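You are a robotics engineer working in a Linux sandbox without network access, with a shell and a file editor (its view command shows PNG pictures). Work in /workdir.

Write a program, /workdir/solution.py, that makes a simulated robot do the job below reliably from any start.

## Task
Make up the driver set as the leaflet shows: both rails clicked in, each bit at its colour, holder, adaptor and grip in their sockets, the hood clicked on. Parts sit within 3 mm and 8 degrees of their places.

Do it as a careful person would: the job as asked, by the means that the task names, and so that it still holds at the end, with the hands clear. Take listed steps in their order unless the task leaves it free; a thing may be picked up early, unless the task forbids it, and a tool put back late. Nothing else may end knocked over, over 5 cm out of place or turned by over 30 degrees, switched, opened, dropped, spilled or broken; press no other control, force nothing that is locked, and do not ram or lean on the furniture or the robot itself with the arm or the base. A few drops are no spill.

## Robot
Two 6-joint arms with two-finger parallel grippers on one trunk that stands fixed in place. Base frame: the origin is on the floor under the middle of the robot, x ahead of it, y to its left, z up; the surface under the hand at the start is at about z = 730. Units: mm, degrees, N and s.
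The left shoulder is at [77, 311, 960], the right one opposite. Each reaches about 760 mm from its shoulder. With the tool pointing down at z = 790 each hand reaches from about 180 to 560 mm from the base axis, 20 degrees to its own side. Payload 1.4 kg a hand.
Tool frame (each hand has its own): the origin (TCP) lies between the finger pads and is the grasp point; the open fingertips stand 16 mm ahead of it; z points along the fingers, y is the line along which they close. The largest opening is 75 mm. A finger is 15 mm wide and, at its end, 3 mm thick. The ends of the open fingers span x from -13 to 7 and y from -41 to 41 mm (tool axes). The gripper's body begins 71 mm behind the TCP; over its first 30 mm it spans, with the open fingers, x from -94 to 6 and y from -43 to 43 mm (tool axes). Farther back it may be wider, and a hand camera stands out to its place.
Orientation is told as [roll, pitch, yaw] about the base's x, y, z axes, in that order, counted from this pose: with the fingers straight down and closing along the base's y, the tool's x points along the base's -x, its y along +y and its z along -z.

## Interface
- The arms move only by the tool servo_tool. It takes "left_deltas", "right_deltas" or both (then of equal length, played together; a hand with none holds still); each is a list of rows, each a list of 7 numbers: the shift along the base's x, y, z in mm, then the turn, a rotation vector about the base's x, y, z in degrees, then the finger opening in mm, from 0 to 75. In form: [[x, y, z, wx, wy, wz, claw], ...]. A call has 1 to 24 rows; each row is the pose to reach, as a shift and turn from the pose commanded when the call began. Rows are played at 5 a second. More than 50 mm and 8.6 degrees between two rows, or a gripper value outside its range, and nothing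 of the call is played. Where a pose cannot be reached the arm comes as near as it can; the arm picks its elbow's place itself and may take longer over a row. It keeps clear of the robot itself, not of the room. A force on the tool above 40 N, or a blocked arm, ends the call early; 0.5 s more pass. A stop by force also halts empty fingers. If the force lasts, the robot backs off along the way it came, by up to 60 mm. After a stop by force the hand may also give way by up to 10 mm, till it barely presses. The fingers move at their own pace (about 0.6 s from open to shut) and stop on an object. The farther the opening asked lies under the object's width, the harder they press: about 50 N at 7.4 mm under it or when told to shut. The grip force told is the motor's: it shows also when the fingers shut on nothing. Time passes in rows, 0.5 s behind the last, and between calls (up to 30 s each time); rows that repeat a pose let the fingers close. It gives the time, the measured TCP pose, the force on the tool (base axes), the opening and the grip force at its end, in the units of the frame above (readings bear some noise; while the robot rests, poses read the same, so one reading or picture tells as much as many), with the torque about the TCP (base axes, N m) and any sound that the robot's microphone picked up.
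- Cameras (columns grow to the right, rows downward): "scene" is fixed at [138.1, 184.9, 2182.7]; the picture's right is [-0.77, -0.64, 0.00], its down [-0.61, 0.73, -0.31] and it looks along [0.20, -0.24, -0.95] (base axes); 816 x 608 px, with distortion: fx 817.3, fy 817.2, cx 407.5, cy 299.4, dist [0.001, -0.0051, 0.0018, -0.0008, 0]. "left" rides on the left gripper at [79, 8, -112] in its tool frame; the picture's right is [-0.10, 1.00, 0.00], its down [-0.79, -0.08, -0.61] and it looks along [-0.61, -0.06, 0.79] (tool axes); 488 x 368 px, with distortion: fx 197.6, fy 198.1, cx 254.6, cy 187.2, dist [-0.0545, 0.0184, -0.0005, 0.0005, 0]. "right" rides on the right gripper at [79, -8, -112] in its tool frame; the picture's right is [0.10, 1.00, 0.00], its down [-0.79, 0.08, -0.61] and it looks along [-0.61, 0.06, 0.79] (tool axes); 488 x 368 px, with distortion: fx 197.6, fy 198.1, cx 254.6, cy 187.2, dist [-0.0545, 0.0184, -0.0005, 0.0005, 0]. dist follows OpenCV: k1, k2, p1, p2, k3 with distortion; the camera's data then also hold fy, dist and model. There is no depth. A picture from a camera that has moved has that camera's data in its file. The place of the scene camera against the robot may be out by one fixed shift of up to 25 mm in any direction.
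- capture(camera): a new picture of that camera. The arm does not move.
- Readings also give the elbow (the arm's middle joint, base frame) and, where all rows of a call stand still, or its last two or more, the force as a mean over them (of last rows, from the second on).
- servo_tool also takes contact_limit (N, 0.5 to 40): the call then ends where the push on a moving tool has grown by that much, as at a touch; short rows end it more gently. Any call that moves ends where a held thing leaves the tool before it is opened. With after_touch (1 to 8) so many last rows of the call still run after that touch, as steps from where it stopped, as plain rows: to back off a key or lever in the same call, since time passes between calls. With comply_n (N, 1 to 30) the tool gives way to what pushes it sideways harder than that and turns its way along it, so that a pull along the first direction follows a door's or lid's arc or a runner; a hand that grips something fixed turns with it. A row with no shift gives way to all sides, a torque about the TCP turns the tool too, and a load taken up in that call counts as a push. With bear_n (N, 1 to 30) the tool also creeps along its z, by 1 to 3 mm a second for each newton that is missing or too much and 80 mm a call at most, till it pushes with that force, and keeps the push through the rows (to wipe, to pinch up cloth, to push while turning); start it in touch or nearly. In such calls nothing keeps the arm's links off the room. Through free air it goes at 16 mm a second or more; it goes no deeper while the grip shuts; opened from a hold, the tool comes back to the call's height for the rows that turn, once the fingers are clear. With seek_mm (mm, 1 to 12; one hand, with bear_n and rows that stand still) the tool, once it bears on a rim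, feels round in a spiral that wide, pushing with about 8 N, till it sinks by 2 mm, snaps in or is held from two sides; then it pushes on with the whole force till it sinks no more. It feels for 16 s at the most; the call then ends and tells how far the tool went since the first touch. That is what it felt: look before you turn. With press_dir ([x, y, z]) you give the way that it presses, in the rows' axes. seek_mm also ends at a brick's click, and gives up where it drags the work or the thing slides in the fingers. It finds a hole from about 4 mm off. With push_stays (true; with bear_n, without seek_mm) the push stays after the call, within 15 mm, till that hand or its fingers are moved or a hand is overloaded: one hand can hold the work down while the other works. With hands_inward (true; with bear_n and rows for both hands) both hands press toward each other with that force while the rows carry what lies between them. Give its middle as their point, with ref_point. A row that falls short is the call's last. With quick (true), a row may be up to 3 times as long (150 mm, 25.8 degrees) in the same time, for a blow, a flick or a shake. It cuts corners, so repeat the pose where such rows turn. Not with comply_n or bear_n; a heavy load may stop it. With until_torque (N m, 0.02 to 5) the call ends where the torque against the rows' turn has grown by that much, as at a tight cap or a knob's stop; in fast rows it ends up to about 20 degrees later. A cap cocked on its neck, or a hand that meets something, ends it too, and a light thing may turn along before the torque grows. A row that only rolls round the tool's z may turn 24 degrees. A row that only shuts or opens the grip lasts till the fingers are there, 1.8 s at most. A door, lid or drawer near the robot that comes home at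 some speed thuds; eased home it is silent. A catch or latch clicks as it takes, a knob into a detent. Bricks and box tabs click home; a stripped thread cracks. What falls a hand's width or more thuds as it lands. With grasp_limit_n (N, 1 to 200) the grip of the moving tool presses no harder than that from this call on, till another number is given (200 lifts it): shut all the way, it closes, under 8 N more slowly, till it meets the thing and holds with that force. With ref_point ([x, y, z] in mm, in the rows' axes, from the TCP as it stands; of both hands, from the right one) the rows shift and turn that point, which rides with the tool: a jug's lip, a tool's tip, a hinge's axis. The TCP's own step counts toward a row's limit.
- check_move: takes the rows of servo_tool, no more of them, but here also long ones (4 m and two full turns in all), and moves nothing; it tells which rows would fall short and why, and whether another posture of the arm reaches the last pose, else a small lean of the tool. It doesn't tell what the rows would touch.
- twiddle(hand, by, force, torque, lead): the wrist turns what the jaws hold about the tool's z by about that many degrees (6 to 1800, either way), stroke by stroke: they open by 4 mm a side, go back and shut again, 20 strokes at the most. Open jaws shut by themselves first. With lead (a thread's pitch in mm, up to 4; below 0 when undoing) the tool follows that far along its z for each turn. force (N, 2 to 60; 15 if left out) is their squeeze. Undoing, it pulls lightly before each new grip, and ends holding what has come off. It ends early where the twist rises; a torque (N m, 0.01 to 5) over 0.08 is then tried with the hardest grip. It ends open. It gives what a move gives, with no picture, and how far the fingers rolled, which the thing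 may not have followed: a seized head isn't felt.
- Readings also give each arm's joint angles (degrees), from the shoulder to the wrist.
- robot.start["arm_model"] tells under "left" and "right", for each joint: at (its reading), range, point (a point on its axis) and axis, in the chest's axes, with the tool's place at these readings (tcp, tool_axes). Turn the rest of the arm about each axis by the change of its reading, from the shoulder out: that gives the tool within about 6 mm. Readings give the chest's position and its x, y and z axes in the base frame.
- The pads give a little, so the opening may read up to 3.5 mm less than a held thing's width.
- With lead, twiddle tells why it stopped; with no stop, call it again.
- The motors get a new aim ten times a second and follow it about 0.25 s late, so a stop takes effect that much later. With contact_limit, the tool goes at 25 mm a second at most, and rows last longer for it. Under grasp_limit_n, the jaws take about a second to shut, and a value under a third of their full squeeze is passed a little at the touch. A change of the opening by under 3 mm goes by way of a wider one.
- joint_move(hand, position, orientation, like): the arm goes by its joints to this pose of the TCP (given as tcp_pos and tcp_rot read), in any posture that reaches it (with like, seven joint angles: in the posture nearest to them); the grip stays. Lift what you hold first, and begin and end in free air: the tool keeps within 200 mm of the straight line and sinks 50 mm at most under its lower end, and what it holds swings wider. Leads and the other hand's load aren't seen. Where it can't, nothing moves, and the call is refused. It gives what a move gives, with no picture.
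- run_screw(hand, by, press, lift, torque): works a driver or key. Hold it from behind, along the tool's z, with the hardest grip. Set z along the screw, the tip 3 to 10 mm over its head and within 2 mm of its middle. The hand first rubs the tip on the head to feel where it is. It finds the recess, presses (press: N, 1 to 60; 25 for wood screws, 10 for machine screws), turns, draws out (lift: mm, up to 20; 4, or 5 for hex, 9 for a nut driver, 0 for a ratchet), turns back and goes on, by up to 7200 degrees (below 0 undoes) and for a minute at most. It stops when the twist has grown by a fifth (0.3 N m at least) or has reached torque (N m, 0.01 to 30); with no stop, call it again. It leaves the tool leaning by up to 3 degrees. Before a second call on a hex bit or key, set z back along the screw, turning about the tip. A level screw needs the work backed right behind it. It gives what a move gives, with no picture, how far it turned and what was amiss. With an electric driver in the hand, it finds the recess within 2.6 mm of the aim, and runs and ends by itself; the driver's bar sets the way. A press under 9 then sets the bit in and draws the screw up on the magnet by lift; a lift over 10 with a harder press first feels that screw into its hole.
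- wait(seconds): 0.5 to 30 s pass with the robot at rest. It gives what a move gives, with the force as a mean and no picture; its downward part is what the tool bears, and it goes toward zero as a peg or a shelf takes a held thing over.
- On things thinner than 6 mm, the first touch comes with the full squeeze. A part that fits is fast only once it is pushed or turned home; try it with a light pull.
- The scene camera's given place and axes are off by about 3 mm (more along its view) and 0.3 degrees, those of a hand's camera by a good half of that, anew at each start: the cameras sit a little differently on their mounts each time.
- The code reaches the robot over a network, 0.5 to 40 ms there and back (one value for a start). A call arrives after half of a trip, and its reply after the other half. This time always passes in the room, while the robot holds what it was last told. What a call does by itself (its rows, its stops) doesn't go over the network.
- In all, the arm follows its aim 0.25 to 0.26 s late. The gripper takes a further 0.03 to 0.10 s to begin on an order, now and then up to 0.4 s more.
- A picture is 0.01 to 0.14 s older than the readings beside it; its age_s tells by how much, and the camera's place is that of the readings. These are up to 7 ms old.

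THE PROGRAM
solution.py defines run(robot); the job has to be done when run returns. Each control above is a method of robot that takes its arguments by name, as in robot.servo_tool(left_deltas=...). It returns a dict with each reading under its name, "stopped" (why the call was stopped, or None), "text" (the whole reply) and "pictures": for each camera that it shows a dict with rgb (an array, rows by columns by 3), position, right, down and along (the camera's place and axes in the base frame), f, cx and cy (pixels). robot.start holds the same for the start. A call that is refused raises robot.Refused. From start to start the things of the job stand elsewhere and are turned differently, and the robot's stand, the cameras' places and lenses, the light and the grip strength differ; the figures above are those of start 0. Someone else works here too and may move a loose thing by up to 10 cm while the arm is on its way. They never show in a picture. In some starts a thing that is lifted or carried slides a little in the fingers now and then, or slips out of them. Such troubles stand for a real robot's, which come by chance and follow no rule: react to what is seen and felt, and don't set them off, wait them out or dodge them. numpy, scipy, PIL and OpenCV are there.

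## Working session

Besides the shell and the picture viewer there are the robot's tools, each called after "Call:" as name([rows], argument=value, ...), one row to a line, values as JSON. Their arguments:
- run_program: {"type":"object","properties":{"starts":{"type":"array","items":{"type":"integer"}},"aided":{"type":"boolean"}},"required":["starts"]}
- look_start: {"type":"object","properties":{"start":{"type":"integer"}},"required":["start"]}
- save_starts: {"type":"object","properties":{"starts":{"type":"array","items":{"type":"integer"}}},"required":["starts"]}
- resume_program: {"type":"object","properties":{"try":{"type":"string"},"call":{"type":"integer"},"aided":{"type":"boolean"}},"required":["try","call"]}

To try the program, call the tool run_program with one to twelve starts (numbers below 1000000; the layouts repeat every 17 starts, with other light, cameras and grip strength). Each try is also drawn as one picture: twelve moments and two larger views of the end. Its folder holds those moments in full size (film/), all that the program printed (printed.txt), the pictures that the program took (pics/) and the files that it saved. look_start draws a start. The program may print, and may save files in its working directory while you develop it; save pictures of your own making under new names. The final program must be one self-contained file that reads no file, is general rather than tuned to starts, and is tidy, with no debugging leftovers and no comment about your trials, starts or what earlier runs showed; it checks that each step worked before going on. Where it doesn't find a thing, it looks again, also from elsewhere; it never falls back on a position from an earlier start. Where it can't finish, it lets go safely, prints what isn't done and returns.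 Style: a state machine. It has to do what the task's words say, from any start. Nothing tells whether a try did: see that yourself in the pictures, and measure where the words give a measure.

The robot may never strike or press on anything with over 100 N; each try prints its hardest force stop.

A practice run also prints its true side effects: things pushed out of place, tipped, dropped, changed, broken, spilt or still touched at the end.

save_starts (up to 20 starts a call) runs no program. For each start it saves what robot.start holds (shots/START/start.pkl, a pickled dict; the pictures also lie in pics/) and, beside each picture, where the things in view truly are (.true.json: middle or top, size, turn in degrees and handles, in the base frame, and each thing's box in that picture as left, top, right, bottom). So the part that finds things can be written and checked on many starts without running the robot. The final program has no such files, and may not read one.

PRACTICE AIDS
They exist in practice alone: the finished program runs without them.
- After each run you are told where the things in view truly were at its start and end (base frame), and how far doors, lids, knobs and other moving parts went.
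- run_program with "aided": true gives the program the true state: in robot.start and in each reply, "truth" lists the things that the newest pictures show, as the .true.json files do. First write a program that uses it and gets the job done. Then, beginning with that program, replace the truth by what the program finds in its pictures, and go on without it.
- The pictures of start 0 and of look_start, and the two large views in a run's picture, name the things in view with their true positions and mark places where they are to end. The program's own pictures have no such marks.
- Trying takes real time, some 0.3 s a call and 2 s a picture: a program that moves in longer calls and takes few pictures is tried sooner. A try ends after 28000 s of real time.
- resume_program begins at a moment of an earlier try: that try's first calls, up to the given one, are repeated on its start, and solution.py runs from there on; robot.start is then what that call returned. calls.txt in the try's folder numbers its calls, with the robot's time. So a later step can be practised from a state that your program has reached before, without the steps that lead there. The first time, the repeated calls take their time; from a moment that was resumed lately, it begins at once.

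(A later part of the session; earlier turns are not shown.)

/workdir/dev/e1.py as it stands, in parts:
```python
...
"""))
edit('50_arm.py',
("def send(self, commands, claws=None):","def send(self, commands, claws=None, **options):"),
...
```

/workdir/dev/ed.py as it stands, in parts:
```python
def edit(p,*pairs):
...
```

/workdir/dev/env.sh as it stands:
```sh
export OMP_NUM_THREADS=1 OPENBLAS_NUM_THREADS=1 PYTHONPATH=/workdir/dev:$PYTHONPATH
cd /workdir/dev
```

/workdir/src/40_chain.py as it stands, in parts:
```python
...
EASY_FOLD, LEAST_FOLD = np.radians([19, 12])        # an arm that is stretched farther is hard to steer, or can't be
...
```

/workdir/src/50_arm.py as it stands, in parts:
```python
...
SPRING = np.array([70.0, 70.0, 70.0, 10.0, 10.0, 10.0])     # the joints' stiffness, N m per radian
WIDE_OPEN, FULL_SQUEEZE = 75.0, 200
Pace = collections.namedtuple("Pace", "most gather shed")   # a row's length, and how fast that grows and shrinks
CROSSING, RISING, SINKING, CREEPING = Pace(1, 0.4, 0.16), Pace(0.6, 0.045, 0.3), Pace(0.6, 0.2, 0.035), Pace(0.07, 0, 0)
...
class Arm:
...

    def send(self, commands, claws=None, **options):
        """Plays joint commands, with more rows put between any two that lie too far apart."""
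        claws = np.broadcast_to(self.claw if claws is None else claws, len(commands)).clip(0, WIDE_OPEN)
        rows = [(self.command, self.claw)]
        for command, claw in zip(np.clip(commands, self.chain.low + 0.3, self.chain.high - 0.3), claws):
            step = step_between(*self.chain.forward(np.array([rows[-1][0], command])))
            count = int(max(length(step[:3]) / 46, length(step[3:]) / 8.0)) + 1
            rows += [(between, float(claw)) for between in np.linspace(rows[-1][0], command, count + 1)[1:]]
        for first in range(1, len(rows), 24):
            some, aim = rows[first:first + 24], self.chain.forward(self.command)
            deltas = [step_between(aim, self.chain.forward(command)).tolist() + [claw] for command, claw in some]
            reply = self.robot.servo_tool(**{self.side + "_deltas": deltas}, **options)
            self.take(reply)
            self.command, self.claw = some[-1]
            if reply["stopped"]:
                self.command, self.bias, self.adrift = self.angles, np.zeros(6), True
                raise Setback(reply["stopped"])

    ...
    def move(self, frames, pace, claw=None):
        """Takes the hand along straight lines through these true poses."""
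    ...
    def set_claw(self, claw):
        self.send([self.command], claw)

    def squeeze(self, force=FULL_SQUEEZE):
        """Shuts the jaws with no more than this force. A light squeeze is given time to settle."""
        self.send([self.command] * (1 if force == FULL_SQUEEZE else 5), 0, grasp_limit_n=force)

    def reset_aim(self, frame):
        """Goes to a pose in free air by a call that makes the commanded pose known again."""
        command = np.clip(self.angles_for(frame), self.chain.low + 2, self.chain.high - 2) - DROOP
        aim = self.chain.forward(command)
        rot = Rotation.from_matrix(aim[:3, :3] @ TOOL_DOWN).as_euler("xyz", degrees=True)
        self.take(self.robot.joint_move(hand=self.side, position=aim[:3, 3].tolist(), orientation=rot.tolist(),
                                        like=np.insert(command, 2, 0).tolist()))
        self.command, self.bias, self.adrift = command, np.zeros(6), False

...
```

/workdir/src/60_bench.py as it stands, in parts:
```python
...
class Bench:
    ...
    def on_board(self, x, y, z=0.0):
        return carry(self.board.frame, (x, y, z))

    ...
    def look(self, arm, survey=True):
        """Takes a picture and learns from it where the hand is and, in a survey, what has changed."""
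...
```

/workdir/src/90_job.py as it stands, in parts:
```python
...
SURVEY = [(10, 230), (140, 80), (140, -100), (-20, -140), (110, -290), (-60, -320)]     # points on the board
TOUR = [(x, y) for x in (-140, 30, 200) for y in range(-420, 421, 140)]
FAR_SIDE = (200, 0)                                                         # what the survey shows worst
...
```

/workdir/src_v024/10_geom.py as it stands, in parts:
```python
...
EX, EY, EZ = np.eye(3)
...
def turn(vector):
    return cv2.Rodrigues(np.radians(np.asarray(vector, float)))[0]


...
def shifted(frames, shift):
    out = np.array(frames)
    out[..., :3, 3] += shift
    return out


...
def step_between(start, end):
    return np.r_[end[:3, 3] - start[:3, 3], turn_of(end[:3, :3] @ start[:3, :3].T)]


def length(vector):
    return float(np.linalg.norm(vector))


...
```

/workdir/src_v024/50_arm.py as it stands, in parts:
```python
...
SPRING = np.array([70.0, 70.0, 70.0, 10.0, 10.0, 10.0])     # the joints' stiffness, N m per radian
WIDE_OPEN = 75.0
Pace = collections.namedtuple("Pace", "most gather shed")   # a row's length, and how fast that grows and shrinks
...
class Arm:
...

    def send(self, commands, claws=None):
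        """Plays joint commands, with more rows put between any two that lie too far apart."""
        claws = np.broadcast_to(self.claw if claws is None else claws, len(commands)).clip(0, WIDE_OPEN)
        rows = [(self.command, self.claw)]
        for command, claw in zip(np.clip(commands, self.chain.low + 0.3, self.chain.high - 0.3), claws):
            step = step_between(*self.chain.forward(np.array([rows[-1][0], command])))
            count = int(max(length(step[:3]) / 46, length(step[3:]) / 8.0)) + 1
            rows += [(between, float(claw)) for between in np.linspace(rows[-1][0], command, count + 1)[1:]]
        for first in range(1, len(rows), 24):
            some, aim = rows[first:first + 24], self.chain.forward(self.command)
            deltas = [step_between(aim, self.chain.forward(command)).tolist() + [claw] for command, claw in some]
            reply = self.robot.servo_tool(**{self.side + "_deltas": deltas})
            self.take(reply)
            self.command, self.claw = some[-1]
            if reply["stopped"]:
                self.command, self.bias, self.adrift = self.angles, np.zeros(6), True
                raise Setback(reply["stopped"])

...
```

```bash
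cd /workdir; cat src/60_bench.py src/25_parts.py
```

```text
# ---------------------------------------------------------------------------------------------
# The bench: what is known of the things on the table, kept up to date by looking.
# ---------------------------------------------------------------------------------------------

BOARD_TOP = 740.0
CASE_PLAY = np.array([0.15, 0.15, 0.01, 0.01, 0.01, 0.06])      # how far each may have moved since the last look
SEAT_PLAY = np.array([0.3, 0.3, 0.1, 0.1, 0.1, 0.3])
ASKEW_PLAY = np.array([1.0, 1.0, 1.0, 2.0, 2.0, 2.0])


def held_play(arm, down, across, swing):
    """Weights for the pose of a held part, which can slide between the pads and swing about them."""
    fall = -upward(arm.true) @ arm.true[:3, :3]
    lever = np.radians(np.cross(EY, arm.load.anchor[:3, 3] - 8 * EZ))
    ways = np.array([np.r_[fall, 0, 0, 0] * down, np.r_[np.cross(EY, fall), 0, 0, 0] * across, np.r_[lever, EY] * swing])
    return np.linalg.inv(ways.T @ ways + np.diag([0.05, 0.25, 0.05, 0.25, 0.05, 0.25]) ** 2)


class Bench:
    def __init__(self):
        self.parts = set_of_parts()
        self.board, self.case = Body(board_shape(), None), Body(case_shape(), None, CASE_PLAY)
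        self.leaflet = Body(leaflet_shape(), None, used=False)
        self.view = self.ground = self.sought = None

    def locate(self, view):
        """Finds the board, with the case on it, and the leaflet behind it in a view from afar."""
        outline = Body(Shape(self.board.shape.pieces + self.case.shape.pieces[:9]), pose((500, -50, BOARD_TOP)))
        places = lattice(range(380, 620, 6), range(-260, 200, 6), [BOARD_TOP])
        sweep(view, [outline], outline, level_poses(places, range(-4, 5, 2)), 3.0)
        outline.play = np.array([5, 5, 5, 0.1, 0.1, 1])
        search(view, [outline], outline)
        outline.play = np.array([15, 15, 15, 0.3, 0.3, 1])
        fit([view], [outline], (4.0, 2.0, 1.5))
        log("board", outline.frame[:3, 3], outline.match)  #D
        if outline.match < 0.3:
            return False
        level = level_poses([(*outline.frame[:2, 3], BOARD_TOP)], [azimuth(outline.frame[:, 0])])[0]
        view.frame = level @ inverse(outline.frame) @ view.frame
        self.board.frame = self.case.frame = level

        both = [Body(outline.shape, level, used=False), Body(self.leaflet.shape, level @ pose((230, 0, -BOARD_THICK)))]
        places = lattice(range(190, 300, 4), range(-150, 150, 4), [-BOARD_THICK])
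        sweep(view, both, both[1], level @ level_poses(places, range(-10, 11, 2)), 2.0)
        both[1].play = np.array([5, 5, 0.1, 0.1, 3, 2])
        fit([view], both, (4.0, 2.0, 1.5))
        self.leaflet.frame = both[1].frame
        self.ground = Relief(self.board, [self.board, self.case, self.leaflet])
        log("leaflet", step_between(level, self.leaflet.frame), both[1].match)  #D
        return True

    @property
    def top(self):
        return self.board.frame[2, 3]

    def on_board(self, x, y, z=0.0):
        return carry(self.board.frame, (x, y, z))

    def lying(self):
        """The parts whose places are known and that no hand holds."""
        return [part for part in self.parts if part.found and not part.on_hand]

    def relief(self, without=None):
        """All that a hand could run into. A part that went missing may still be where it was."""
        parts = [part for part in self.parts if part.frame is not None and not part.on_hand and part is not without]
        return Relief(self.board, [self.board, self.case, self.leaflet] + parts)

    def seat_of(self, part):
        """Where a part's foot belongs. A bit's seat goes with its rail."""
        seat = self.case.frame @ part.seat
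        if part.rail is not None and part.rail.seated:
            seat = part.rail.frame @ inverse(self.nearest_seat(part.rail, part.rail.frame)) @ seat
        return seat

    def nearest_seat(self, part, frame):
        """The part's seat, turned so that it is most like this pose."""
        seats = self.seat_of(part) @ part.seats()
        return seats[(seats[:, :3, 0] @ frame[:3, 0]).argmax()]

    def bodies(self, arm):
        """The bodies that this hand's camera can meet, each with its play, and the poses that some are tied to."""
        ties = {}
        for part in self.lying():
            part.used = not part.seated or isinstance(part, Block)
            if not part.seated:
                part.play = ASKEW_PLAY if part.askew else part.resting_play(part.frame, 1.0, 2.0)
            elif part.used:
                part.play, ties[part] = SEAT_PLAY, self.nearest_seat(part, part.frame)
            else:
                part.play, part.frame = None, self.seat_of(part)
        held = [] if arm.load is None else [arm.load]
        for part in held:
            part.used, part.play, ties[part] = True, held_play(arm, 0.15, 0.08, 0.1), part.anchor
        opening = max([arm.opening] + [part.breadth(part.frame) for part in held])
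        fingers = Body(finger_shape(opening), np.eye(4), on_hand=True, used=False)
        return [self.board, self.case, self.leaflet, fingers] + self.lying() + held, ties

    def calibrate(self, arm):
        """Finds out from the fingers, open and half shut, how the camera sits on the hand."""
        frame, play = np.eye(4), np.array([1.8, 1.5, 1.8, 0.2, 0.2, 0.2])
        for claw in (20, WIDE_OPEN):
            arm.set_claw(claw)
            view, fingers = arm.picture(), Body(finger_shape(arm.opening), frame, play, on_hand=True)
            view.play = None
            fit([view], [fingers, self.board.backdrop(), self.case.backdrop(), self.leaflet], (4.0, 2.0, 1.5))
            frame, play = fingers.frame, np.linalg.inv(fingers.spread)
        arm.mount, arm.calibrated = inverse(frame) @ arm.mount, True
        log("calib", arm.side, step_between(np.eye(4), frame), fingers.match)  #D

    def look(self, arm, survey=True):
        """Takes a picture and learns from it where the hand is and, in a survey, what has changed."""
        view = self.view = arm.picture()
        bodies, ties = self.bodies(arm)
        placed = self.place(view, bodies, ties, (8.0,) * survey + (4.0, 2.0, 1.5))
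        shot(arm, view, bodies, placed)  #D
        if placed:
            arm.learn(view)
        elif self.sought in self.lying() and not self.sought.seated:
            self.sought.play = self.sought.resting_play(self.sought.frame, 3.0, 3.0)
            fit([view.fixed()], [body.backdrop() for body in bodies if body is not self.sought] + [self.sought])
        if isinstance(arm.load, Peg) or (survey and arm.load is not None):
            self.follow_slide(view, bodies, arm, 0.1 if survey else 0.2)
        if survey and placed:
            self.take_stock(view, arm)
            for part in self.lying():
                if isinstance(part, Rail) and not part.seated:
                    self.read_faces(view, self.bodies(arm)[0], part)
        return placed

    def place(self, view, bodies, ties, reaches):
        """Fits the view, searching ever more widely, till the board and the case are seen where they should be."""
        before, play = {item: item.frame for item in [view] + bodies}, view.play
        unsure = np.trace(np.linalg.inv(play)[:3, :3]) > 12
        for attempt, wider in enumerate((1, 1, 2, 2, 3)):
            if attempt or unsure:
                view.play = play / wider ** 2
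                search(view, bodies, view, (6.0, 4.0, 2.5, 1.5) if attempt else (4.0, 2.5, 1.5), attempt)
            view.play = play
            fit([view], bodies, reaches, {**before, **ties})
            seen = self.board.seen + self.case.seen
            view.match = (self.board.seen * self.board.match + self.case.seen * self.case.match) / max(seen, 1e-6)
            view.attempt, view.seen = attempt, seen  #D
            if view.match > 0.46 and seen > 8:
                return True
            for item, frame in before.items():
                item.frame = frame
        return False

    @staticmethod
    def follow_slide(view, bodies, arm, margin):
        """Finds a held part anew if it has slid between the pads: straight down, or a long one also along them
        and swinging. The new pose has to fit better by the margin."""
        part, up = arm.load, upward(arm.true) @ arm.true[:3, :3]
        small, down, any_way = ((2, 2, 2), 0), ((6, 0.1, 0.1), 0), ((8, 0.2 + part.span / 100, 7), 0.05)
        for spreads, more in (down,) if isinstance(part, Peg) else (small, down, any_way):
            trial = Body(part.shape, part.anchor, held_play(arm, *spreads), on_hand=True)
            scene = [body.backdrop() for body in bodies if body is not part] + [trial]
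            if spreads[0] < 3:
                fit([view.fixed()], scene, (4.0,), {trial: part.anchor})
            elif part.match < 0.7:
                search(view, scene, trial, (2.5, 1.5))
            fit([view.fixed()], scene, (2.5, 1.5), {trial: part.anchor})
            rise = up @ (carry(trial.frame, part.middle) - carry(part.anchor, part.middle))
            can_be = rise < (2.5 if isinstance(part, Peg) else 6) and carry(trial.frame, part.shape.cloud)[:, 2].min() < TIP - 2
            if (can_be and trial.match > max(part.match + margin + more, 0.45)
                    and trial.seen * trial.match > part.seen * part.match + 1.5):
                log("slid", part.name, step_between(part.anchor, trial.frame), part.match, trial.match, part.seen, trial.seen)  #D
                part.frame = part.anchor = trial.frame
                part.seen, part.match = trial.seen, trial.match
            if part.match > 0.75:
                break

    def take_stock(self, view, arm):
        """Looks for the parts that are missing, and anew for those that do not fit where they were."""
        near = [part for part in self.lying() if not part.seated and part.seen > 12
                and length(part.centre - view.camera[:3, 3]) < SIGHT - 30]
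        doubted = [part for part in near if part.match < 0.3
                   or (isinstance(part, Block) and part.seen > 60 and (part.match < 0.6 or part is self.sought))]
        missing = doubted + [part for part in self.parts if not part.found]
        for part in doubted:
            log("doubt", part.name, part.seen, part.match)  #D
            part.found = False
        if not missing:
            return
        finder = Finder(view.fixed(), self.bodies(arm)[0], self.ground)
        for part, trial in finder.assign(missing, self.sought):
            moved = np.inf if part.frame is None else length(carry(trial.frame, part.middle) - part.centre)
            if part in doubted and moved > 10 and trial.match < part.match + 0.1:
                continue
            stayed = moved < 5 and trial.frame[2, 2] * part.frame[2, 2] > 0.9
            if stayed and isinstance(part, Peg):
                trial.frame = pose(trial.frame[:3, 3], part.frame[:3, :3])
            if isinstance(part, Block):
                trial.frame = part.like_before(trial.frame)
            if moved > 30 and isinstance(part, Rail):
                part.clues = []
            part.keyed = trial.in_hole or (stayed and part.keyed)
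            part.frame, part.askew, part.rivals, part.found = trial.frame, trial.askew, trial.rivals, True
            part.match = trial.match
            log("found", part.name, carry(inverse(self.board.frame), part.centre), part.frame[2, :3], trial.colour, trial.match, trial.askew, part.keyed)  #D
        for part in doubted:
            if not part.found and part.match > 0.3:
                part.found = all(length(other.centre - part.centre) > 30 for other in self.lying()
                                 if other.name == part.name)

    @staticmethod
    def read_faces(view, bodies, rail):
        """Notes which of the rail's faces that are in plain sight have holes, and which have none."""
        others = [body for body in bodies if body is not rail]
        for frame in rail.doubles(rail.frame) if rail.match > 0.5 else []:
            rows = carry(inverse(view.camera) @ frame, rail.ROW + lattice(range(-8, 9, 2), (-2, 0, 2), [0])[:, None])
            pixels, row = view.pixels(rows), rows[len(rows) // 2]
            facing = -unit(row.mean(0)) @ view.camera[:3, :3].T @ frame[:3, 2]
            if facing > 0.4 and length(row.mean(0)) < SIGHT + 50 and view.inside(pixels).all() and (
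                    view.cast(others, view.pixels(row))[1] > row[:, 2] - 3).all():
                steps = np.diff(np.log(view.read(pixels).mean(2) + 10)) * (1, -1, 1, -1, 1, -1)
                contrast = np.abs(np.median(steps, axis=1)).max()
                rail.clues.append((frame[:3, 2], 3 if contrast > 0.35 else -1))
                if rail.votes([frame])[0] < 4: log("face", frame[:3, 2], facing, contrast)  #D
        rail.turn_right()

    def check_seats(self, arm, parts):
        """What the last view tells of each of these seated parts that it shows: how plainly its colours are there,
        and by what step it is off its seat."""
        view, bodies, told = self.view.fixed(), self.bodies(arm)[0], {}
        gain = colour_gain(view, bodies)
        for part in parts:
            others = [body.backdrop() for body in bodies if body is not part]
            trial = Body(part.shape, part.frame, np.array([1, 1, 3, 2, 2, 2]))
            fit([view], others + [trial], (4.0, 2.0, 1.5))
            if trial.seen > 12:
                told[part] = np.r_[presence(view, others, trial, gain), carry(trial.frame, part.middle) - part.centre]
                log("check", part.name, told[part], trial.seen, trial.match)  #D
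        return told


# ---------------------------------------------------------------------------------------------
# The things of the job. The board's and the case's origin is under the middle of the case, with
# the colour patches toward +x; a part's origin is the middle of its foot.
# ---------------------------------------------------------------------------------------------

WOOD, BROWN, BROWN_SIDE = (175, 145, 95), (120, 85, 54), (70, 43, 21)
TEAL, TEAL_SIDE, DARK, STEEL = (25, 41, 42), (15, 24, 22), (18, 17, 16), (42, 34, 26)
UNKNOWN = (78, 100, 92)                     # taken for whatever no model covers: the table's colour
COLOURS = {"red": ((171, 38, 38), (110, 17, 12)), "orange": ((219, 110, 45), (142, 58, 14)),       # top, side
           "yellow": ((224, 188, 36), (158, 120, 14)), "green": ((45, 108, 45), (39, 86, 32)),
           "blue": ((34, 68, 135), (27, 46, 90)), "purple": ((83, 49, 115), (52, 27, 63)),
           "pink": ((215, 126, 143), (155, 80, 90)), "white": ((225, 222, 205), (180, 172, 150))}
BIT_PLACES = dict(zip(COLOURS, (80.0, 58.0, 36.0, 14.0, -14.0, -36.0, -58.0, -80.0)))
RACK_HOLES = [(x, y) for x in (-20, 40) for y in (180, 220, 260, 300)]
STAND_HOLES = [(-35, -180), (-35, -235)]
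BOARD_X, BOARD_Y, BOARD_THICK = (-100, 180), (-400, 400), 10.0
PLATE, RAIL_X, SOCKET_X, LIP_X = 5.9, 7.0, -16.5, -5.0


def spot(width, height, at=(0, 0), trust=1.0):
    """A round hole, as it looks from above."""
    return rod(width, (height, height + 0.05), DARK, None, at, trust)


def board_shape():
    pieces = [box(BOARD_X, BOARD_Y, (-BOARD_THICK, 0), WOOD, (120, 90, 50), 2.0),
              box(about(-87, 14), about(333.5, 107), (0, 0.05), (205, 200, 190)),
              box(about(-35, 28), about(-207.5, 105), (0, 13.9), BROWN, BROWN_SIDE)]
    pieces += [box(about(x, 28), about(240, 170), (0, 13.9), BROWN, BROWN_SIDE) for x in (-20, 40)]
    pieces += [spot(8.5, 13.9, at) for at in RACK_HOLES + STAND_HOLES]
    for a, b in itertools.product((1, -1), repeat=2):
        pieces += [box(sorted((a * 50, a * 25)), sorted((b * 113, b * 105)), (0, 3.2), BROWN, BROWN_SIDE),
                   box(sorted((a * 50, a * 42)), sorted((b * 113, b * 88)), (0, 3.2), BROWN, BROWN_SIDE)]
    return Shape(pieces)


def case_shape():
    pieces = [box(about(0, 82), about(0, 208), (0, PLATE), TEAL, TEAL_SIDE)]
    pieces += [box(about(34.1, 13.2), about(y, 17.3), (PLATE, PLATE + 0.05), COLOURS[name][0])
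               for name, y in BIT_PLACES.items()]
    for y, top, side in ((60, (170, 170, 170), (35, 50, 52)), (0, (160, 135, 45), (35, 42, 20))):
        at = (SOCKET_X, y)
        pieces += [rod(15, (PLATE, 17.9), side, None, at, 0), rod(15, (17.9, 18.9), top, side, at),
                   hexagon(7, (18.9, 18.95), DARK, None, at)]
    at, top, side = (SOCKET_X, -60.1), (190, 90, 55), (120, 50, 28)
    pieces += [rod(25.3, (PLATE, 15.5), top, side, at, 0.3), rod(25.3, (15.5, 17.5), top, side, at),
               rod(21.2, (17.5, 17.55), (95, 38, 20), None, at)]
    walls = [((-32, -30), (-97.5, 97.5), 12.1), ((20, 22), (-97.5, 97.5), 12.1), ((-32, 22), (95.5, 97.5), 12.1),
             ((-32, 22), (-97.5, -95.5), 12.1), ((-3.4, -1.4), (-93, 93), 11), ((15.4, 17.4), (-93, 93), 11)]
    pieces += [box(x, y, (PLATE, top), TEAL, (19, 36, 41), 0.3) for x, y, top in walls]
    return Shape(pieces)


def rail_shape():
    holes = [hexagon(8, (14, 14.05), (25, 25, 27), None, (x, 0), corner=30) for x in (-33, -11, 11, 33)]
    return Shape([box(about(0, 88), about(0, 16), (0, 14), (98, 101, 101), (56, 53, 48))] + holes)


def bit_shape(colours):
    return Shape([rod(6.9, (0, 23), STEEL, trust=0.6), rod(11.9, (23, 37.7), *colours),
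                  rod((6.6, 4.5), (37.7, 49.5), (75, 68, 58), trust=0.1)])


def held_bit_shape(colours):
    """Between the fingers its top is in shade and its shank mirrors the board."""
    return Shape([rod(6.9, (0, 23), (88, 78, 62), trust=0.4), rod(11.9, (23, 37.7), (42, 38, 38), colours[1]),
                  rod((6.6, 4.5), (37.7, 49.5), DARK, trust=0.3)])


def holder_shape():
    """Its body mirrors what is around it; the shank and the hole in its top show best."""
    return Shape([rod(6.9, (0, 22), (50, 38, 24)), rod(12, (22, 53), (127, 105, 73), trust=0.15),
                  rod(12, (53, 54), (225, 220, 205), (127, 105, 73), trust=0.4), spot(7.2, 54, trust=1.5)])


def adaptor_shape():
    return Shape([rod(7, (0, 21.7), (98, 62, 12)), rod(12.8, (21.7, 34.9), (160, 130, 45), (105, 69, 13)),
                  rod(7.2, (34.9, 45), (180, 155, 65), (103, 66, 11), trust=0.1)])


def grip_shape():
    orange = (125, 51, 23)
    return Shape([rod((17, 20.3), (0, 5), orange), rod(20.3, (5, 13), orange), rod(20.6, (13, 25), (18, 16, 15)),
                  rod(20.3, (25, 28), orange), rod((20.3, 14.5), (28, 37), orange),
                  rod(10.9, (37, 50), (150, 165, 185), (55, 60, 58)), spot(7, 50)])


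def hood_shape():
    """The clear walls hardly show; its red rim and its label do."""
    red, rim = (150, 70, 50), (0, 1.7)
    return Shape([box((-101, 101), (-29.7, -27.7), rim, red), box((-101, 101), (27.7, 29.7), rim, red),
                  box((-101, -99), (-29.7, 29.7), rim, red), box((99, 101), (-29.7, 29.7), rim, red),
                  box(about(0, 61), about(0, 16.4), (60.1, 60.2), (52, 72, 76))],
                 [box(about(x, 25), about(0, 58), (0, 60), DARK) for x in np.arange(-87.5, 88, 25)])


def leaflet_shape():
    """The sloping sheet; its origin is the middle of its lower edge."""
    sheet, stand = (Piece(*([(x, y, z) for x, z in ((0, 0), (148, 261), (149, 261), (back, 0))] for y in (-212, 212)),
                          (215, 210, 195)) for back in (1, 149))
    return Shape([sheet], [stand])


def finger_shape(opening):
    """The fingers as the hand's camera sees them, and a mask over the gripper's body."""
    grey = (52, 52, 54)
    pieces = [box((-100, 12), about(0, max(96, opening + 60)), (-135, -44), grey, None, 0)]
    for s in (1, -1):
        rings = [[(near, s * (opening / 2 + inner), z), (near, s * (opening / 2 + outer), z),
                  (far, s * (opening / 2 + outer), z), (far, s * (opening / 2 + inner), z)]
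                 for z, near, far, inner, outer in ((14.1, 7.6, -4.3, -0.4, 2.5), (-12.2, 7.3, -28.3, 0.2, 7.3),
                                                    (-44.5, 6.7, -60, 1.0, 21.3))]
        pieces += [Piece(rings[0], rings[1], grey), Piece(rings[1], rings[2], grey)]
    return Shape(pieces)
```

```bash
cd /workdir; cat src/34_kinds.py; cat dev/hooks.py | head -120
```

```text
# ---------------------------------------------------------------------------------------------
# The parts: how each kind can lie, be held and go into its place.
# ---------------------------------------------------------------------------------------------

def jaws_at(point, axes, drop):
    """The tool's pose when its pads hold a point and their lowest corner is that far below it."""
    x, _, z = -upward(pose(axes=axes)) @ axes
    pad = 4.4 * x
    return pose(point - axes @ (pad, 0, (TIP * z + TIP_HALF * abs(x) - drop - pad * x) / z), axes)


class Grasps:
    """Ways to hold a part: the tool's pose on it, the jaws' width, a cost, whether the part may be seated
    so, and whether this is one of the plain ways that are reckoned with for taking it anew."""

    def __init__(self, rows):
        self.rows = list(rows)
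        self.tools, self.widths, self.costs, self.final, self.plain = (np.array(column) for column in zip(*self.rows))

    def only(self, chosen):
        return Grasps(itertools.compress(self.rows, chosen))


class Part(Body):
    """A loose thing. In the case its foot goes to seat, passing the rim of its place at the height entry."""

    def __init__(self, name, shape, seat, entry):
        super().__init__(shape, None)
        self.name, self.seat, self.entry = name, pose(seat, turn(-90 * EZ)), entry
        self.middle, self.span = np.array([0, 0, shape.cloud[:, 2].max() / 2]), np.ptp(shape.cloud[:, 0])
        self.found = self.seated = self.askew = self.keyed = self.racked = False
        self.anchor = self.rail = self.lead_in = self.lost_at = None
        self.misses, self.rivals, self.refuted = [], [], []
        self.tries = self.searches = self.finds = self.strokes = 0
        self.free_shape = self.held_shape = self.outline = shape
        self.sweeps = [(300, 7, 12)]        # how its edges are sought near its colours: poses, shift, turn

    @property
    def centre(self):
        return carry(self.frame, self.middle)

    def refuted_at(self, centre):
        """Whether the jaws have told that what stands there is something else."""
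        return any(length(centre - place) < 8 for place in self.refuted)

    def set_held(self, held):
        self.on_hand, self.shape = held, self.held_shape if held else self.free_shape

    def held_by(self, tool, final):
        """The grasp that the jaws end in when they shut at this pose on the part."""
        frame = self.squared(inverse(tool))
        return inverse(frame), self.breadth(frame), 0.0, final, False


class Peg(Part):
    """A round part that is held at its waist. lead_in: how far a six-sided foot goes in at any turn."""

    def __init__(self, name, shape, seat, entry, width, waist, lead_in=None):
        super().__init__(name, shape, seat, entry)
        self.width, self.waist, self.lead_in = width, waist, lead_in
        self.weights = np.array([1, 1, 0.25, 0.25, 0.25, 0.12 if lead_in else 0.02])
        self.lying = pose((-waist, 0, width / 2), turn(90 * EY))
        self.rests = [(np.eye(4), [0]), (self.lying, range(0, 360, 10))]

    def resting_play(self, frame, shift, spin):
        return np.array([shift, shift, 0.1, 0.3, 0.3, 0.01 if frame[2, 2] > 0.9 else spin])

    def doubles(self, frame):
        """This resting pose and those that look much like it."""
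        flipped = frame @ pose((0, 0, 2 * self.waist), turn(180 * EX))
        return [frame] if frame[2, 2] > 0.9 else [frame, flipped]

    def breadth(self, frame):
        return self.width

    def seats(self):
        """Turns about its axis at which it may go in."""
        return level_poses([(0, 0, 0)], range(0, 360, 60 if self.keyed else 20))

    def stages(self):
        """Poses in which it can rest, each with a pose from which it comes to rest so when it is let go."""
        return [(np.eye(4), np.eye(4)), (self.lying, self.lying)]

    def grasps(self):
        rows, radius = [], self.width / 2
        for heading, lean, drop in lattice(range(0, 360, 15), (-10, 0, 10, 20, 30, 40, 50), (9.5, 5.5)):
            tool = jaws_at((0, 0, self.waist), tool_axes(heading, lean), drop)
            rows.append((tool, self.width, 0.8 * (drop < 7), lean >= 0, drop > 7))
        for heading, lean, tilt, floor in lattice((0, 180), (-37, -33, -29, -25, -15, 0, 15, 25, 33, 38),
                                                  (0, 15, -15), (0.5, 2.8)):
            drop = (radius - floor - (radius + TIP_THICK) * abs(np.sin(np.radians(tilt)))) / np.cos(np.radians(tilt))
            if drop > 2.4:
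                tool = jaws_at((0, 0, radius), turn(EX * tilt) @ tool_axes(heading, lean), drop)
                rows.append((inverse(self.lying) @ tool, self.width, 0.5 + max(5 - drop, 0), False, tilt == 0))
        return Grasps(rows)

    def squared(self, frame):
        """A pose in the hand, made such as the shut jaws leave it."""
        waist, axis = carry(frame, (0, 0, self.waist)), frame[:3, 2]
        axes = turn(np.degrees(np.cross(axis, unit(axis * (1, 0, 1))))) @ frame[:3, :3]
        return pose(waist * (1, 0, 1) - axes[:, 2] * self.waist, axes)


class Block(Part):
    """A long box that is held across its width. floor: how far above its foot the fingers have to end."""

    def __init__(self, name, shape, seat, entry, size, floor, rolls=(0,)):
        super().__init__(name, shape, seat, entry)
        self.size, self.width, self.floor = size, size[1], floor
        self.weights = np.array([1, 0.8, 0.25, size[0] / 250, 0.3, size[0] / 140])
        self.rolls, self.faces = rolls, [self.rolled(roll) for roll in rolls]
        self.rests = [(face, np.arange(0, 360, 500 / size[0])) for face in self.faces[::2]]

    def rolled(self, angle):
        """Its pose on a floor when it is rolled about its length."""
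        cos, sin = np.abs(turn(EX * angle)[1:, 1])
        axes = turn(EX * angle)
        return pose(EZ * (self.size[1] * sin + self.size[2] * cos) / 2 - axes @ self.middle, axes)

    def resting_play(self, frame, shift, spin):
        return np.array([shift, shift, 0.1, 0.1, 0.1, spin * 50 / self.size[0]])

    def doubles(self, frame):
        """This resting pose and those that look much like it."""
        frames = np.array([frame @ pose(self.middle, turn(EX * roll)) @ pose(-self.middle) for roll in self.rolls])
        lows = carry_each(frames, self.shape.cloud)[..., 2].min(1)
        return shifted(frames, np.outer(lows[0] - lows, EZ))

    def like_before(self, frame):
        """Of this pose and the same turned end for end, the one that is more like the last."""
        return frame if self.frame is None or frame[:3, 0] @ self.frame[:3, 0] > 0 else frame @ self.seats()[1]

    def breadth(self, frame):
        """How wide it is between the jaws at this pose in the hand."""
        return self.size[1 + int(abs(frame[1, 2]) > abs(frame[1, 1]))]

    def seats(self):
        return level_poses([(0, 0, 0)], (0, 180))

    def stages(self):
        return [(face, face) for face in self.faces]

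    def grasps(self):
        rows, leans = [], (-12, 0, 10, 20, 28, 35) + (41,) * (self.size[2] < 30)
        for face in self.faces:
            upright = face is self.faces[0]
            wide, high = self.size[1:] if abs(face[2, 2]) > 0.5 else self.size[:0:-1]
            level = {self.floor: 0.0, max(high - 26, 3.0): 0.0} if upright else {3.0: 0.0, high - 6.0: 0.7}
            for tilt in (0, 8, -8, 15, -15, 21, -21, 26, -26, 29, -29, 32, -32, 35, -35, 38, -38):
                cos, sin, side = np.cos(np.radians(tilt)), np.sin(np.radians(tilt)), np.copysign(0.5, tilt)
                ends = level if tilt == 0 else {max(high - (wide * abs(sin) + 11) / cos - 2, 0.4): 1.0}
                for (floor, cost), heading, lean, along in itertools.product(
                        ends.items(), (0, 180), leans, (0, 9, -9, 18, -18, 33, -33)):
                    near = np.array([along, -side * wide, floor + TIP_THICK * abs(sin)])
                    rise = high - near[2]
                    width, overlap = wide * cos + rise * abs(sin), rise * cos - wide * abs(sin)
                    if overlap > 1.0 and width < 69:
                        tipped = turn(EX * tilt)
                        point = near + tipped @ (0, side * width, 4)
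                        tool = jaws_at(point, tipped @ tool_axes(heading, lean), 4)
                        rows.append((inverse(face) @ tool, width, cost + (along / 24) ** 2 + 12 * sin ** 2 + 200 / overlap ** 3,
                                     upright and floor >= self.floor and abs(along) < 20,
                                     tilt == 0 and abs(along) in (0, 18 * (upright and floor >= self.floor))))
        return Grasps(rows)

    def squared(self, frame):
        """A pose in the hand, made such as the shut jaws leave it. Sloping jaws roll it about its lower edge."""
        across = frame[:3, 1 + int(abs(frame[1, 2]) > abs(frame[1, 1]))]
        roll = angle_between(across, EY * across[1])
        axes = turn(unit(np.cross(across, EY * across[1])) * roll) @ frame[:3, :3]
        corners = lattice([0], (-0.5, 0.5), (-0.5, 0.5)) * self.size * (roll > 6)
        pivot = max(corners, key=lambda corner: abs(frame[1, :3] @ corner) + 0.01 * frame[2, :3] @ corner)
        middle = carry(frame, self.middle + pivot) - axes @ pivot
        return pose(middle * (1, 0, 1) - axes @ self.middle, axes)


class Rail(Block):
    """It can lie on any long face. Only its holes tell which: clues are votes on the way that they face."""

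    ROW = lattice(range(-33, 34, 11), [0], [14])            # its holes and the flats between them

    def __init__(self, y):
        super().__init__("rail", rail_shape(), (RAIL_X, y, PLATE), 5.1, (88, 16, 14), 7.7, (0, 180, 90, -90))
        self.clues, self.sweeps = [], [(1800, (34, 17), 14), (150, 3, 4)]
        self.outline = Shape(self.shape.pieces[:1])

    def votes(self, frames):
        return np.array([sum(vote for way, vote in self.clues if way @ frame[:3, 2] > 0.7) for frame in frames])

    @property
    def unread(self):
        """Whether it is still open which way its holes face."""
        votes = self.votes(self.doubles(self.frame))
        return votes.max() <= 0 and np.count_nonzero(votes) < 2

    def turn_right(self, allowed=lambda frame: True):
        """Of the allowed poses that look alike, takes on the one that fits the clues best."""
        frames = list(filter(allowed, self.doubles(self.frame))) or [self.frame]
        self.frame = frames[self.votes(frames).clip(-1, 9).argmax()]

    def stages(self):
        """It can also be let go on an edge, to tip over."""
        tips = (0, 34), (0, -34), (90, 28), (-90, -28)
        return super().stages() + [(self.rolled(roll), self.rolled(roll + lean)) for roll, lean in tips]


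def set_of_parts():
    """The parts in the leaflet's order."""
    parts = [Rail(47), Rail(-47)]
    parts += [Peg(name + " bit", bit_shape(COLOURS[name]), (RAIL_X, y, 8), 12, 12, 31, 3) for name, y in BIT_PLACES.items()]
    parts.append(Peg("holder", holder_shape(), (SOCKET_X, 60, PLATE), 13, 12, 38, 2))
    for number, (bit, colours) in enumerate(zip(parts[2:], COLOURS.values())):
        bit.rail, bit.held_shape = parts[number // 4], held_bit_shape(colours)
    for peg in parts[2:]:
        peg.racked = True
    return parts + [Peg("adaptor", adaptor_shape(), (SOCKET_X, 0, PLATE), 13, 13, 29, 2),
                    Peg("grip", grip_shape(), (SOCKET_X, -60, PLATE), 11.6, 20, 26),
                    Block("hood", hood_shape(), (LIP_X, 0, PLATE), 6.2, (200, 58, 60), 34.0)]
import pickle,os,time,numpy as np
from rig import Rig,Replay,Resumed
VAR=eval(open('/workdir/dev/var.txt').read())
S=dict(out=None,rig=None,shots=None,t0=time.time(),quiet=False)
def fmt(a):
    if isinstance(a,np.ndarray): return '['+' '.join('%.1f'%x if abs(x)>=1.5 else '%.2f'%x for x in a.ravel())+']'
    if isinstance(a,(float,np.floating)): return '%.2f'%a
    return str(a)
LIMIT=eval(open('/workdir/dev/limit.txt').read())
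def halt():
    if S['out'] is None: return False
    r=S['rig'];return S.get('setbacks',0)>=LIMIT['setbacks'] or r.n>LIMIT['calls'] or time.time()-S['t0']>LIMIT['real'] or os.path.exists('/workdir/STOP')
def log(*a):
    if a and a[0]=='SETBACK': S['setbacks']=S.get('setbacks',0)+1
    if S['quiet']: return
    r=S['rig'];line=('%d '%r.n if r else '')+' '.join(fmt(x) for x in a)
    if S['out']: print(line,file=S['out'],flush=True)
    else: print(line)
def wrap(robot):
    if isinstance(robot,Replay): S['rig']=robot;return robot
    if robot.start.get('t',0)>1 or 'arm_model' not in robot.start: robot=Resumed(robot,*VAR['resume'])
    S['rig']=Rig(robot);S['out']=open('out.txt','w');S['shots']=open('shots.pkl','wb');return S['rig']
def shot(arm,view,bodies,placed):
    if S['out'] or S.get('verbose'): log('  look',arm.side[0],'LOST' if not placed else '','m',view.match,'n',int(view.seen),'a',view.attempt,('held %.2f'%arm.load.match) if arm.load is not None else '',truth(arm,view,bodies))
    if S['shots']:
        pickle.dump(dict(n=S['rig'].n,side=arm.side,frame=view.frame,mount=view.mount,opening=arm.opening,placed=placed,prior=arm.true,fixed=[b.frame for b in bodies[:3]],parts=[(b.name,b.frame,b.on_hand,b.used,b.seen,b.match) for b in bodies[4:]]),S['shots']);S['shots'].flush()
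def finish(): log('END cpu %.0f real %.0f'%(time.process_time(),time.time()-S['t0']))

TN={'rail':'bit rail','holder':'silver bit holder','adaptor':'gold socket adaptor','grip':'stubby grip','hood':'clear hood'}
def truth(arm,view,bodies):
    T=getattr(S['rig'],'last',{}).get('truth') or [];p=arm.load
    for t in T:
        if t['name']=='driver set board': S['board']=np.array(t['centre'])-(40,0,2)
    if p is None or 'board' not in S: return ''
    f=view.frame@p.frame;c=f[:3,:3]@p.middle+f[:3,3]-bodies[0].frame[:3,3];c=bodies[0].frame[:3,:3].T@c+S['board']
    E=[(np.array(t['centre'])-c,t) for t in T if t['name']==TN.get(p.name,p.name.replace(' bit',' collar bit'))]
    if not E: return ''
    e,t=min(E,key=lambda x:np.linalg.norm(x[0]));return 'TRUE-EST '+fmt(e)+' tilt %s/%.0f'%(t.get('tilt',0),np.degrees(np.arccos(min(f[2,2],1))))
```

```bash
cd /workdir; cat dev/e2.py; cat dev/ed.py; cat dev/show.sh; cat build.py; ls runs | tail -30; diff src_v024/90_job.py src/90_job.py; diff src_v024/40_chain.py src/40_chain.py
```

```text
from ed import edit
edit('90_job.py',("for force in (8, 18) if abs(arm.true[2, 1]) > 0.4 else ():","for force in VAR['forces'] if abs(arm.true[2, 1]) > 0.4 else (200,):"),
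("""        arm.squeeze()
        if on_floor:""","""        if on_floor:"""),
("            if arm.opening > part.width:","            if arm.opening > part.width + 4:"),
("""        self.bench.look(arm)
        part.misses.pop()""","""        self.bench.look(arm)
        log("  lifted", arm.opening, self.robot.wait(seconds=8)[arm.side + "_opening"])  #D
        self.bench.look(arm)  #D
        part.misses.pop()"""))
def edit(p,*pairs):
    p='/workdir/src/'+p;s=open(p).read()
    for a,b in pairs:
        if isinstance(a,tuple):
            i=s.index(a[0]);j=s.index(a[1],i) if a[1] else len(s);s=s[:i]+b+s[j:]
        else:
            assert s.count(a)==1,(p,a,s.count(a));s=s.replace(a,b)
    open(p,'w').write(s)
#!/bin/bash
# show.sh RUN from to : compact log
awk -v a=$2 -v b=$3 '$1>=a && $1<=b' /workdir/runs/$1/out.txt | grep -v -E 'CHOOSE|look . +m (0.[6-9].|1.00) n [0-9]* a 0 +$' | sed -E 's/  +/ /g; s/([ [-])0\.([0-9])/\1.\2/g; s/ a 0//; s/TRUE-EST/TE/' | cut -c1-140
import glob,sys
text=''.join(open(f).read() for f in sorted(glob.glob('/workdir/src/*.py')))
if 'final' in sys.argv: text=''.join(l for l in text.splitlines(True) if not l.rstrip().endswith('#D'))
open('/workdir/solution.py','w').write(text);compile(text,'solution.py','exec');print(len(text.splitlines()),'lines')
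021_start15
021_start5
021_start7
021_start8
021_start9
022_start14
022_start15
022_start31
022_start8
023_start10
023_start11
023_start12
023_start14
023_start16
023_start2
023_start3
023_start6
024_start1
024_start12
024_start14
024_start15
024_start29
024_start48
025_start12
025_start14
025_start29
025_start31
025_start48
025_start65
026_start65
11c11,12
< TOUR = [(x, y) for x in (-140, 10, 160) for y in range(-420, 421, 140)]
---
> TOUR = [(x, y) for x in (-140, 30, 200) for y in range(-420, 421, 140)]
> FAR_SIDE = (200, 0)                                                         # what the survey shows worst
87,91c88,90
<         points = [bench.on_board(x, y) for x, y in SURVEY + TOUR]
<         if last is not None:
<             last = np.r_[last[:2], bench.top]
<             points = [last + turn(EZ * 90 * k) @ (55, 55, 0) * (k > 0) for k in range(5)] + sorted(
<                 points[len(SURVEY):], key=lambda point: length(point - last))
---
>         last = bench.on_board(*FAR_SIDE) if last is None else np.r_[last[:2], bench.top]
>         points = [last + turn(EZ * 90 * k) @ (55, 55, 0) * (k > 0) for k in range(5)]
>         points += sorted((bench.on_board(x, y) for x, y in TOUR), key=lambda point: length(point - last))
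131c130
<         """Draws a part that lies far off nearer, with the shut fingers on its top."""
---
>         """Draws a part that lies far off nearer, with the shut fingers hooked behind it."""
137c136
<             return shifted(part.frame @ tool, 4 * EZ)
---
>             return shifted(part.frame @ tool, (HOOK + 4) * EZ)
145,146c144,145
<             self.hands.feel_floor(arm, (part.frame @ tool)[:3, 3] + shift)
<             arm.relax()
---
>             arm.move([part.frame @ tool, shifted(part.frame @ tool, shift - 3 * EZ)], CREEPING)
>             log("  drawn", step_between(shifted(part.frame @ tool, shift - 3 * EZ), arm.true))  #D
173c172,174
<         arm.set_claw(0)
---
>         for force in VAR['forces'] if abs(arm.true[2, 1]) > 0.4 else (200,):      # steep jaws have to roll it square first
>             arm.squeeze(force)
>             log("  squeeze", force, arm.opening, arm.true[:3, 3] - (part.frame @ tool)[:3, 3], arm.angles)  #D
185a187,188
>         log("  lifted", arm.opening, self.robot.wait(seconds=8)[arm.side + "_opening"])  #D
>         self.bench.look(arm)  #D
192a196,197
>             if arm.opening > part.width + 4:
>                 raise Setback("the jaws hold the rail by its edges")
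355c360
<                 arm.set_claw(0)
---
>                 arm.squeeze()
8c8
< LEAST_FOLD = np.radians(19.0)               # an arm that is stretched farther can't be steered
---
> EASY_FOLD, LEAST_FOLD = np.radians([19, 12])        # an arm that is stretched farther is hard to steer, or can't be
80c80
<         room = np.minimum(abs(abs(upper) + abs(fore) * np.exp(1j * LEAST_FOLD)) - abs(span),
---
>         room = np.minimum(abs(abs(upper) + abs(fore) * np.exp(1j * EASY_FOLD)) - abs(span),
```

```bash
. /workdir/dev/env.sh; cat t57.py; ./show.sh 025_start14 28 48; python3 t57.py 025_start14 33 44 right
```

```text
from lib import *
from rig import load
C=load(f'/workdir/runs/{sys.argv[1]}/calls.pkl');side=sys.argv[4]
for n in range(int(sys.argv[2]),int(sys.argv[3])):
    c=C[n];o=c[2];rows=c[1].get(side+'_deltas')
    print(n,c[0][:7],len(rows) if rows else '',np.array(rows[-1][:3]).round() if rows else '',o.get(side+'_tcp_pos'),o.get(side+'_contact_force'),o.get(side+'_joint angles'),o.get('heard',''))
28 align [-2.9 -4.4 -11.9 -.01 1.39 -.60] 9.13
32 trimmed [-.42 .06 .96 .05 .22 .20]
33 align [-1.7 -.47 .81 .14 .77 1.28] 1.38
36 trimmed [-.25 .24 .58 -.25 .18 -.12]
37 floor -7.94 -.21 [-7.9 -.60 6.9]
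38 floor -.78 -.99 [-9.0 -.30 7.5]
41 squeeze 8 18.00 [-1.28 -.41 -3.0] [8.9 84.5 32.8 21.8 60.4 -74.2]
42 squeeze 18 17.70 [-1.7 -.71 -2.7] [8.9 84.1 33.6 21.3 60.4 -74.2]
43 shut 15.00 [-27.0 .00 31.2]
45 look r m .93 n 478 held .10 TE [2.9 3.2 -6.5] tilt 66/145
45 CARRY rail right
45 way 29.76 [-136.0 60.0 4.0] l42 t0 [95.9]
47 look r m .86 n 603 held .18 TE [-.80 4.3 -7.1] tilt 102/179
47 SET_DOWN rail right
33 capture   None None None 
34 servo_t 4 [-2.  1.  1.] [721.1, -152.0, 750.9] [-3.9, -0.8, 3.0] [9.0, 80.9, 0.0, 37.5, 19.6, 61.2, -74.1] 
35 servo_t 4 [-0.  1.  0.] [719.4, -149.0, 751.4] [-0.4, 0.3, 1.5] [9.0, 80.6, 0.0, 38.2, 19.3, 60.1, -73.9] 
36 servo_t 4 [ 0. -0.  0.] [720.1, -151.1, 750.9] [1.8, -0.4, 1.3] [9.0, 80.5, 0.0, 38.4, 19.2, 60.9, -74.4] 
37 servo_t 5 [-21.  -5. -43.] [721.0, -151.5, 742.9] [-7.9, -0.6, 6.9] [8.9, 81.8, 0.0, 37.7, 18.4, 60.9, -74.3] 
38 servo_t 3 [ 1.  0. -2.] [722.1, -151.1, 742.1] [-9.0, -0.3, 7.5] [9.0, 82.3, 0.0, 37.0, 18.3, 60.9, -74.3] 
39 servo_t 5 [ 5. -3. -2.] [711.1, -155.0, 713.5] [1.2, 0.4, 3.5] [8.7, 90.2, 0.0, 24.1, 29.1, 60.5, -74.4] 
40 servo_t 5 [-13.   2.  -4.] [720.7, -150.5, 736.3] [-7.5, -1.6, 5.2] [8.9, 84.6, 0.0, 33.1, 21.3, 60.1, -74.3] 
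41 servo_t 5 [0. 0. 0.] [720.3, -150.4, 736.9] [-6.2, -1.6, 6.2] [8.9, 84.5, 0.0, 32.8, 21.8, 60.4, -74.2] 
42 servo_t 5 [0. 0. 0.] [719.8, -150.7, 737.1] [-4.7, -1.1, 7.0] [8.9, 84.1, 0.0, 33.7, 21.4, 60.4, -74.2] 
43 servo_t 1 [0. 0. 0.] [719.6, -150.1, 739.2] [-5.5, -1.8, 9.2] [8.9, 84.6, 0.0, 31.8, 23.1, 60.1, -74.0] 
```

```bash
. /workdir/dev/env.sh; cat > e3.py <<'EOF'
from ed import edit
edit('90_job.py',
(("        for force in VAR['forces']","        if on_floor:\n            off"),"        arm.set_claw(0)\n"),
("""        log("  lifted", arm.opening, self.robot.wait(seconds=8)[arm.side + "_opening"])  #D
        self.bench.look(arm)  #D
""","""        log("  lifted", arm.opening)  #D
"""),
("            if arm.opening > part.width + 4:","            if arm.opening > part.width:"),
("                arm.squeeze()\n","                arm.set_claw(0)\n"),
("""            arm.move([part.frame @ tool, shifted(part.frame @ tool, shift - 3 * EZ)], CREEPING)
            log("  drawn", step_between(shifted(part.frame @ tool, shift - 3 * EZ), arm.true))  #D
""","""            end = shifted(part.frame @ tool, shift - EZ * length(shift) / 12)      # a hand that draws back rises
            arm.move([part.frame @ tool, end], CREEPING)
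            log("  drawn", step_between(end, arm.true))  #D
"""),
("""        last = bench.on_board(*FAR_SIDE) if last is None else np.r_[last[:2], bench.top]
        points = [last + turn(EZ * 90 * k) @ (55, 55, 0) * (k > 0) for k in range(5)]
        points += sorted((bench.on_board(x, y) for x, y in TOUR), key=lambda point: length(point - last))
""","""        if last is None:
            points = [bench.on_board(x, y) for x, y in OUTSKIRTS[::1 if isinstance(part, Rail) else -1] + SURVEY]
        else:
            points = [np.r_[last[:2], bench.top] + turn(EZ * 90 * k) @ (55, 55, 0) * (k > 0) for k in range(5)]
        points += sorted((bench.on_board(x, y) for x, y in TOUR), key=lambda point: length(point - points[0]))
"""),
("FAR_SIDE = (200, 0)                                                         # what the survey shows worst\n",
 "OUTSKIRTS = [(200, 0), (30, -380)]                                          # what the survey shows worst\n"))
edit('50_arm.py',
(("    def squeeze(self","    def reset_aim"),""),
("WIDE_OPEN, FULL_SQUEEZE = 75.0, 200","WIDE_OPEN = 75.0"),
("claws=None, **options):","claws=None):"),("deltas}, **options)","deltas})"))
edit('40_chain.py',
("EASY_FOLD, LEAST_FOLD = np.radians([19, 12])        # an arm that is stretched farther is hard to steer, or can't be","LEAST_FOLD = np.radians(19.0)               # an arm that is stretched farther can't be steered"),
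("1j * EASY_FOLD","1j * LEAST_FOLD"))
EOF
python3 e3.py; cd ..; grep -n "found adaptor\|found grip\|FIND\|SURVEY" runs/025_start65/out.txt | head -30; grep -n "found grip" runs/025_start12/out.txt | head; echo 'dict(setbacks=8,calls=1500,real=3000)' > dev/limit.txt; python3 build.py; diff src_v024/90_job.py src/90_job.py | head -60
```

```text
5:1 SURVEY None None
17:8 SURVEY None None
24:15 SURVEY None None
32:17 SURVEY None None
36:19 SURVEY None None
40:21 SURVEY None None
42:23 found grip [-42.4 -355.2 24.9] [-0.01 0.00 1.00] 0.31 0.87 False False
44:23 FIND adaptor None
45:23 SURVEY adaptor None
50:25 SURVEY adaptor None
55:27 SURVEY adaptor None
62:29 SURVEY adaptor None
69:31 SURVEY adaptor None
74:33 SURVEY adaptor None
79:35 SURVEY adaptor None
84:37 SURVEY adaptor None
88:40 SURVEY adaptor None
92:43 SURVEY adaptor None
97:45 SURVEY adaptor None
101:47 SURVEY adaptor None
104:49 SURVEY adaptor None
107:52 SURVEY adaptor None
110:55 SURVEY adaptor None
113:58 SURVEY adaptor None
115:61 found adaptor [-49.4 -132.5 22.5] [-0.00 -0.00 1.00] 1.36 0.60 False False
99:64 found grip [14.9 -376.3 25.0] [-0.00 0.00 1.00] 0.32 0.80 False False
2437 lines
11c11,12
< TOUR = [(x, y) for x in (-140, 10, 160) for y in range(-420, 421, 140)]
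---
> TOUR = [(x, y) for x in (-140, 30, 200) for y in range(-420, 421, 140)]
> OUTSKIRTS = [(200, 0), (30, -380)]                                          # what the survey shows worst
87,91c88,92
<         points = [bench.on_board(x, y) for x, y in SURVEY + TOUR]
<         if last is not None:
<             last = np.r_[last[:2], bench.top]
<             points = [last + turn(EZ * 90 * k) @ (55, 55, 0) * (k > 0) for k in range(5)] + sorted(
<                 points[len(SURVEY):], key=lambda point: length(point - last))
---
>         if last is None:
>             points = [bench.on_board(x, y) for x, y in OUTSKIRTS[::1 if isinstance(part, Rail) else -1] + SURVEY]
>         else:
>             points = [np.r_[last[:2], bench.top] + turn(EZ * 90 * k) @ (55, 55, 0) * (k > 0) for k in range(5)]
>         points += sorted((bench.on_board(x, y) for x, y in TOUR), key=lambda point: length(point - points[0]))
131c132
<         """Draws a part that lies far off nearer, with the shut fingers on its top."""
---
>         """Draws a part that lies far off nearer, with the shut fingers hooked behind it."""
137c138
<             return shifted(part.frame @ tool, 4 * EZ)
---
>             return shifted(part.frame @ tool, (HOOK + 4) * EZ)
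145,146c146,148
<             self.hands.feel_floor(arm, (part.frame @ tool)[:3, 3] + shift)
<             arm.relax()
---
>             end = shifted(part.frame @ tool, shift - EZ * length(shift) / 12)      # a hand that draws back rises
>             arm.move([part.frame @ tool, end], CREEPING)
>             log("  drawn", step_between(end, arm.true))  #D
185a188
>         log("  lifted", arm.opening)  #D
192a196,197
>             if arm.opening > part.width:
>                 raise Setback("the jaws hold the rail by its edges")
```

```bash
cd /workdir; python3 build.py final; grep -n "log(\|hooks\|VAR\|halt\|shot(" solution.py | head
```

```text
2405 lines
950:    return np.concatenate([np.log(total) / 0.4, colours / total / 0.035], -1)
1742:                steps = np.diff(np.log(view.read(pixels).mean(2) + 10)) * (1, -1, 1, -1, 1, -1)
```

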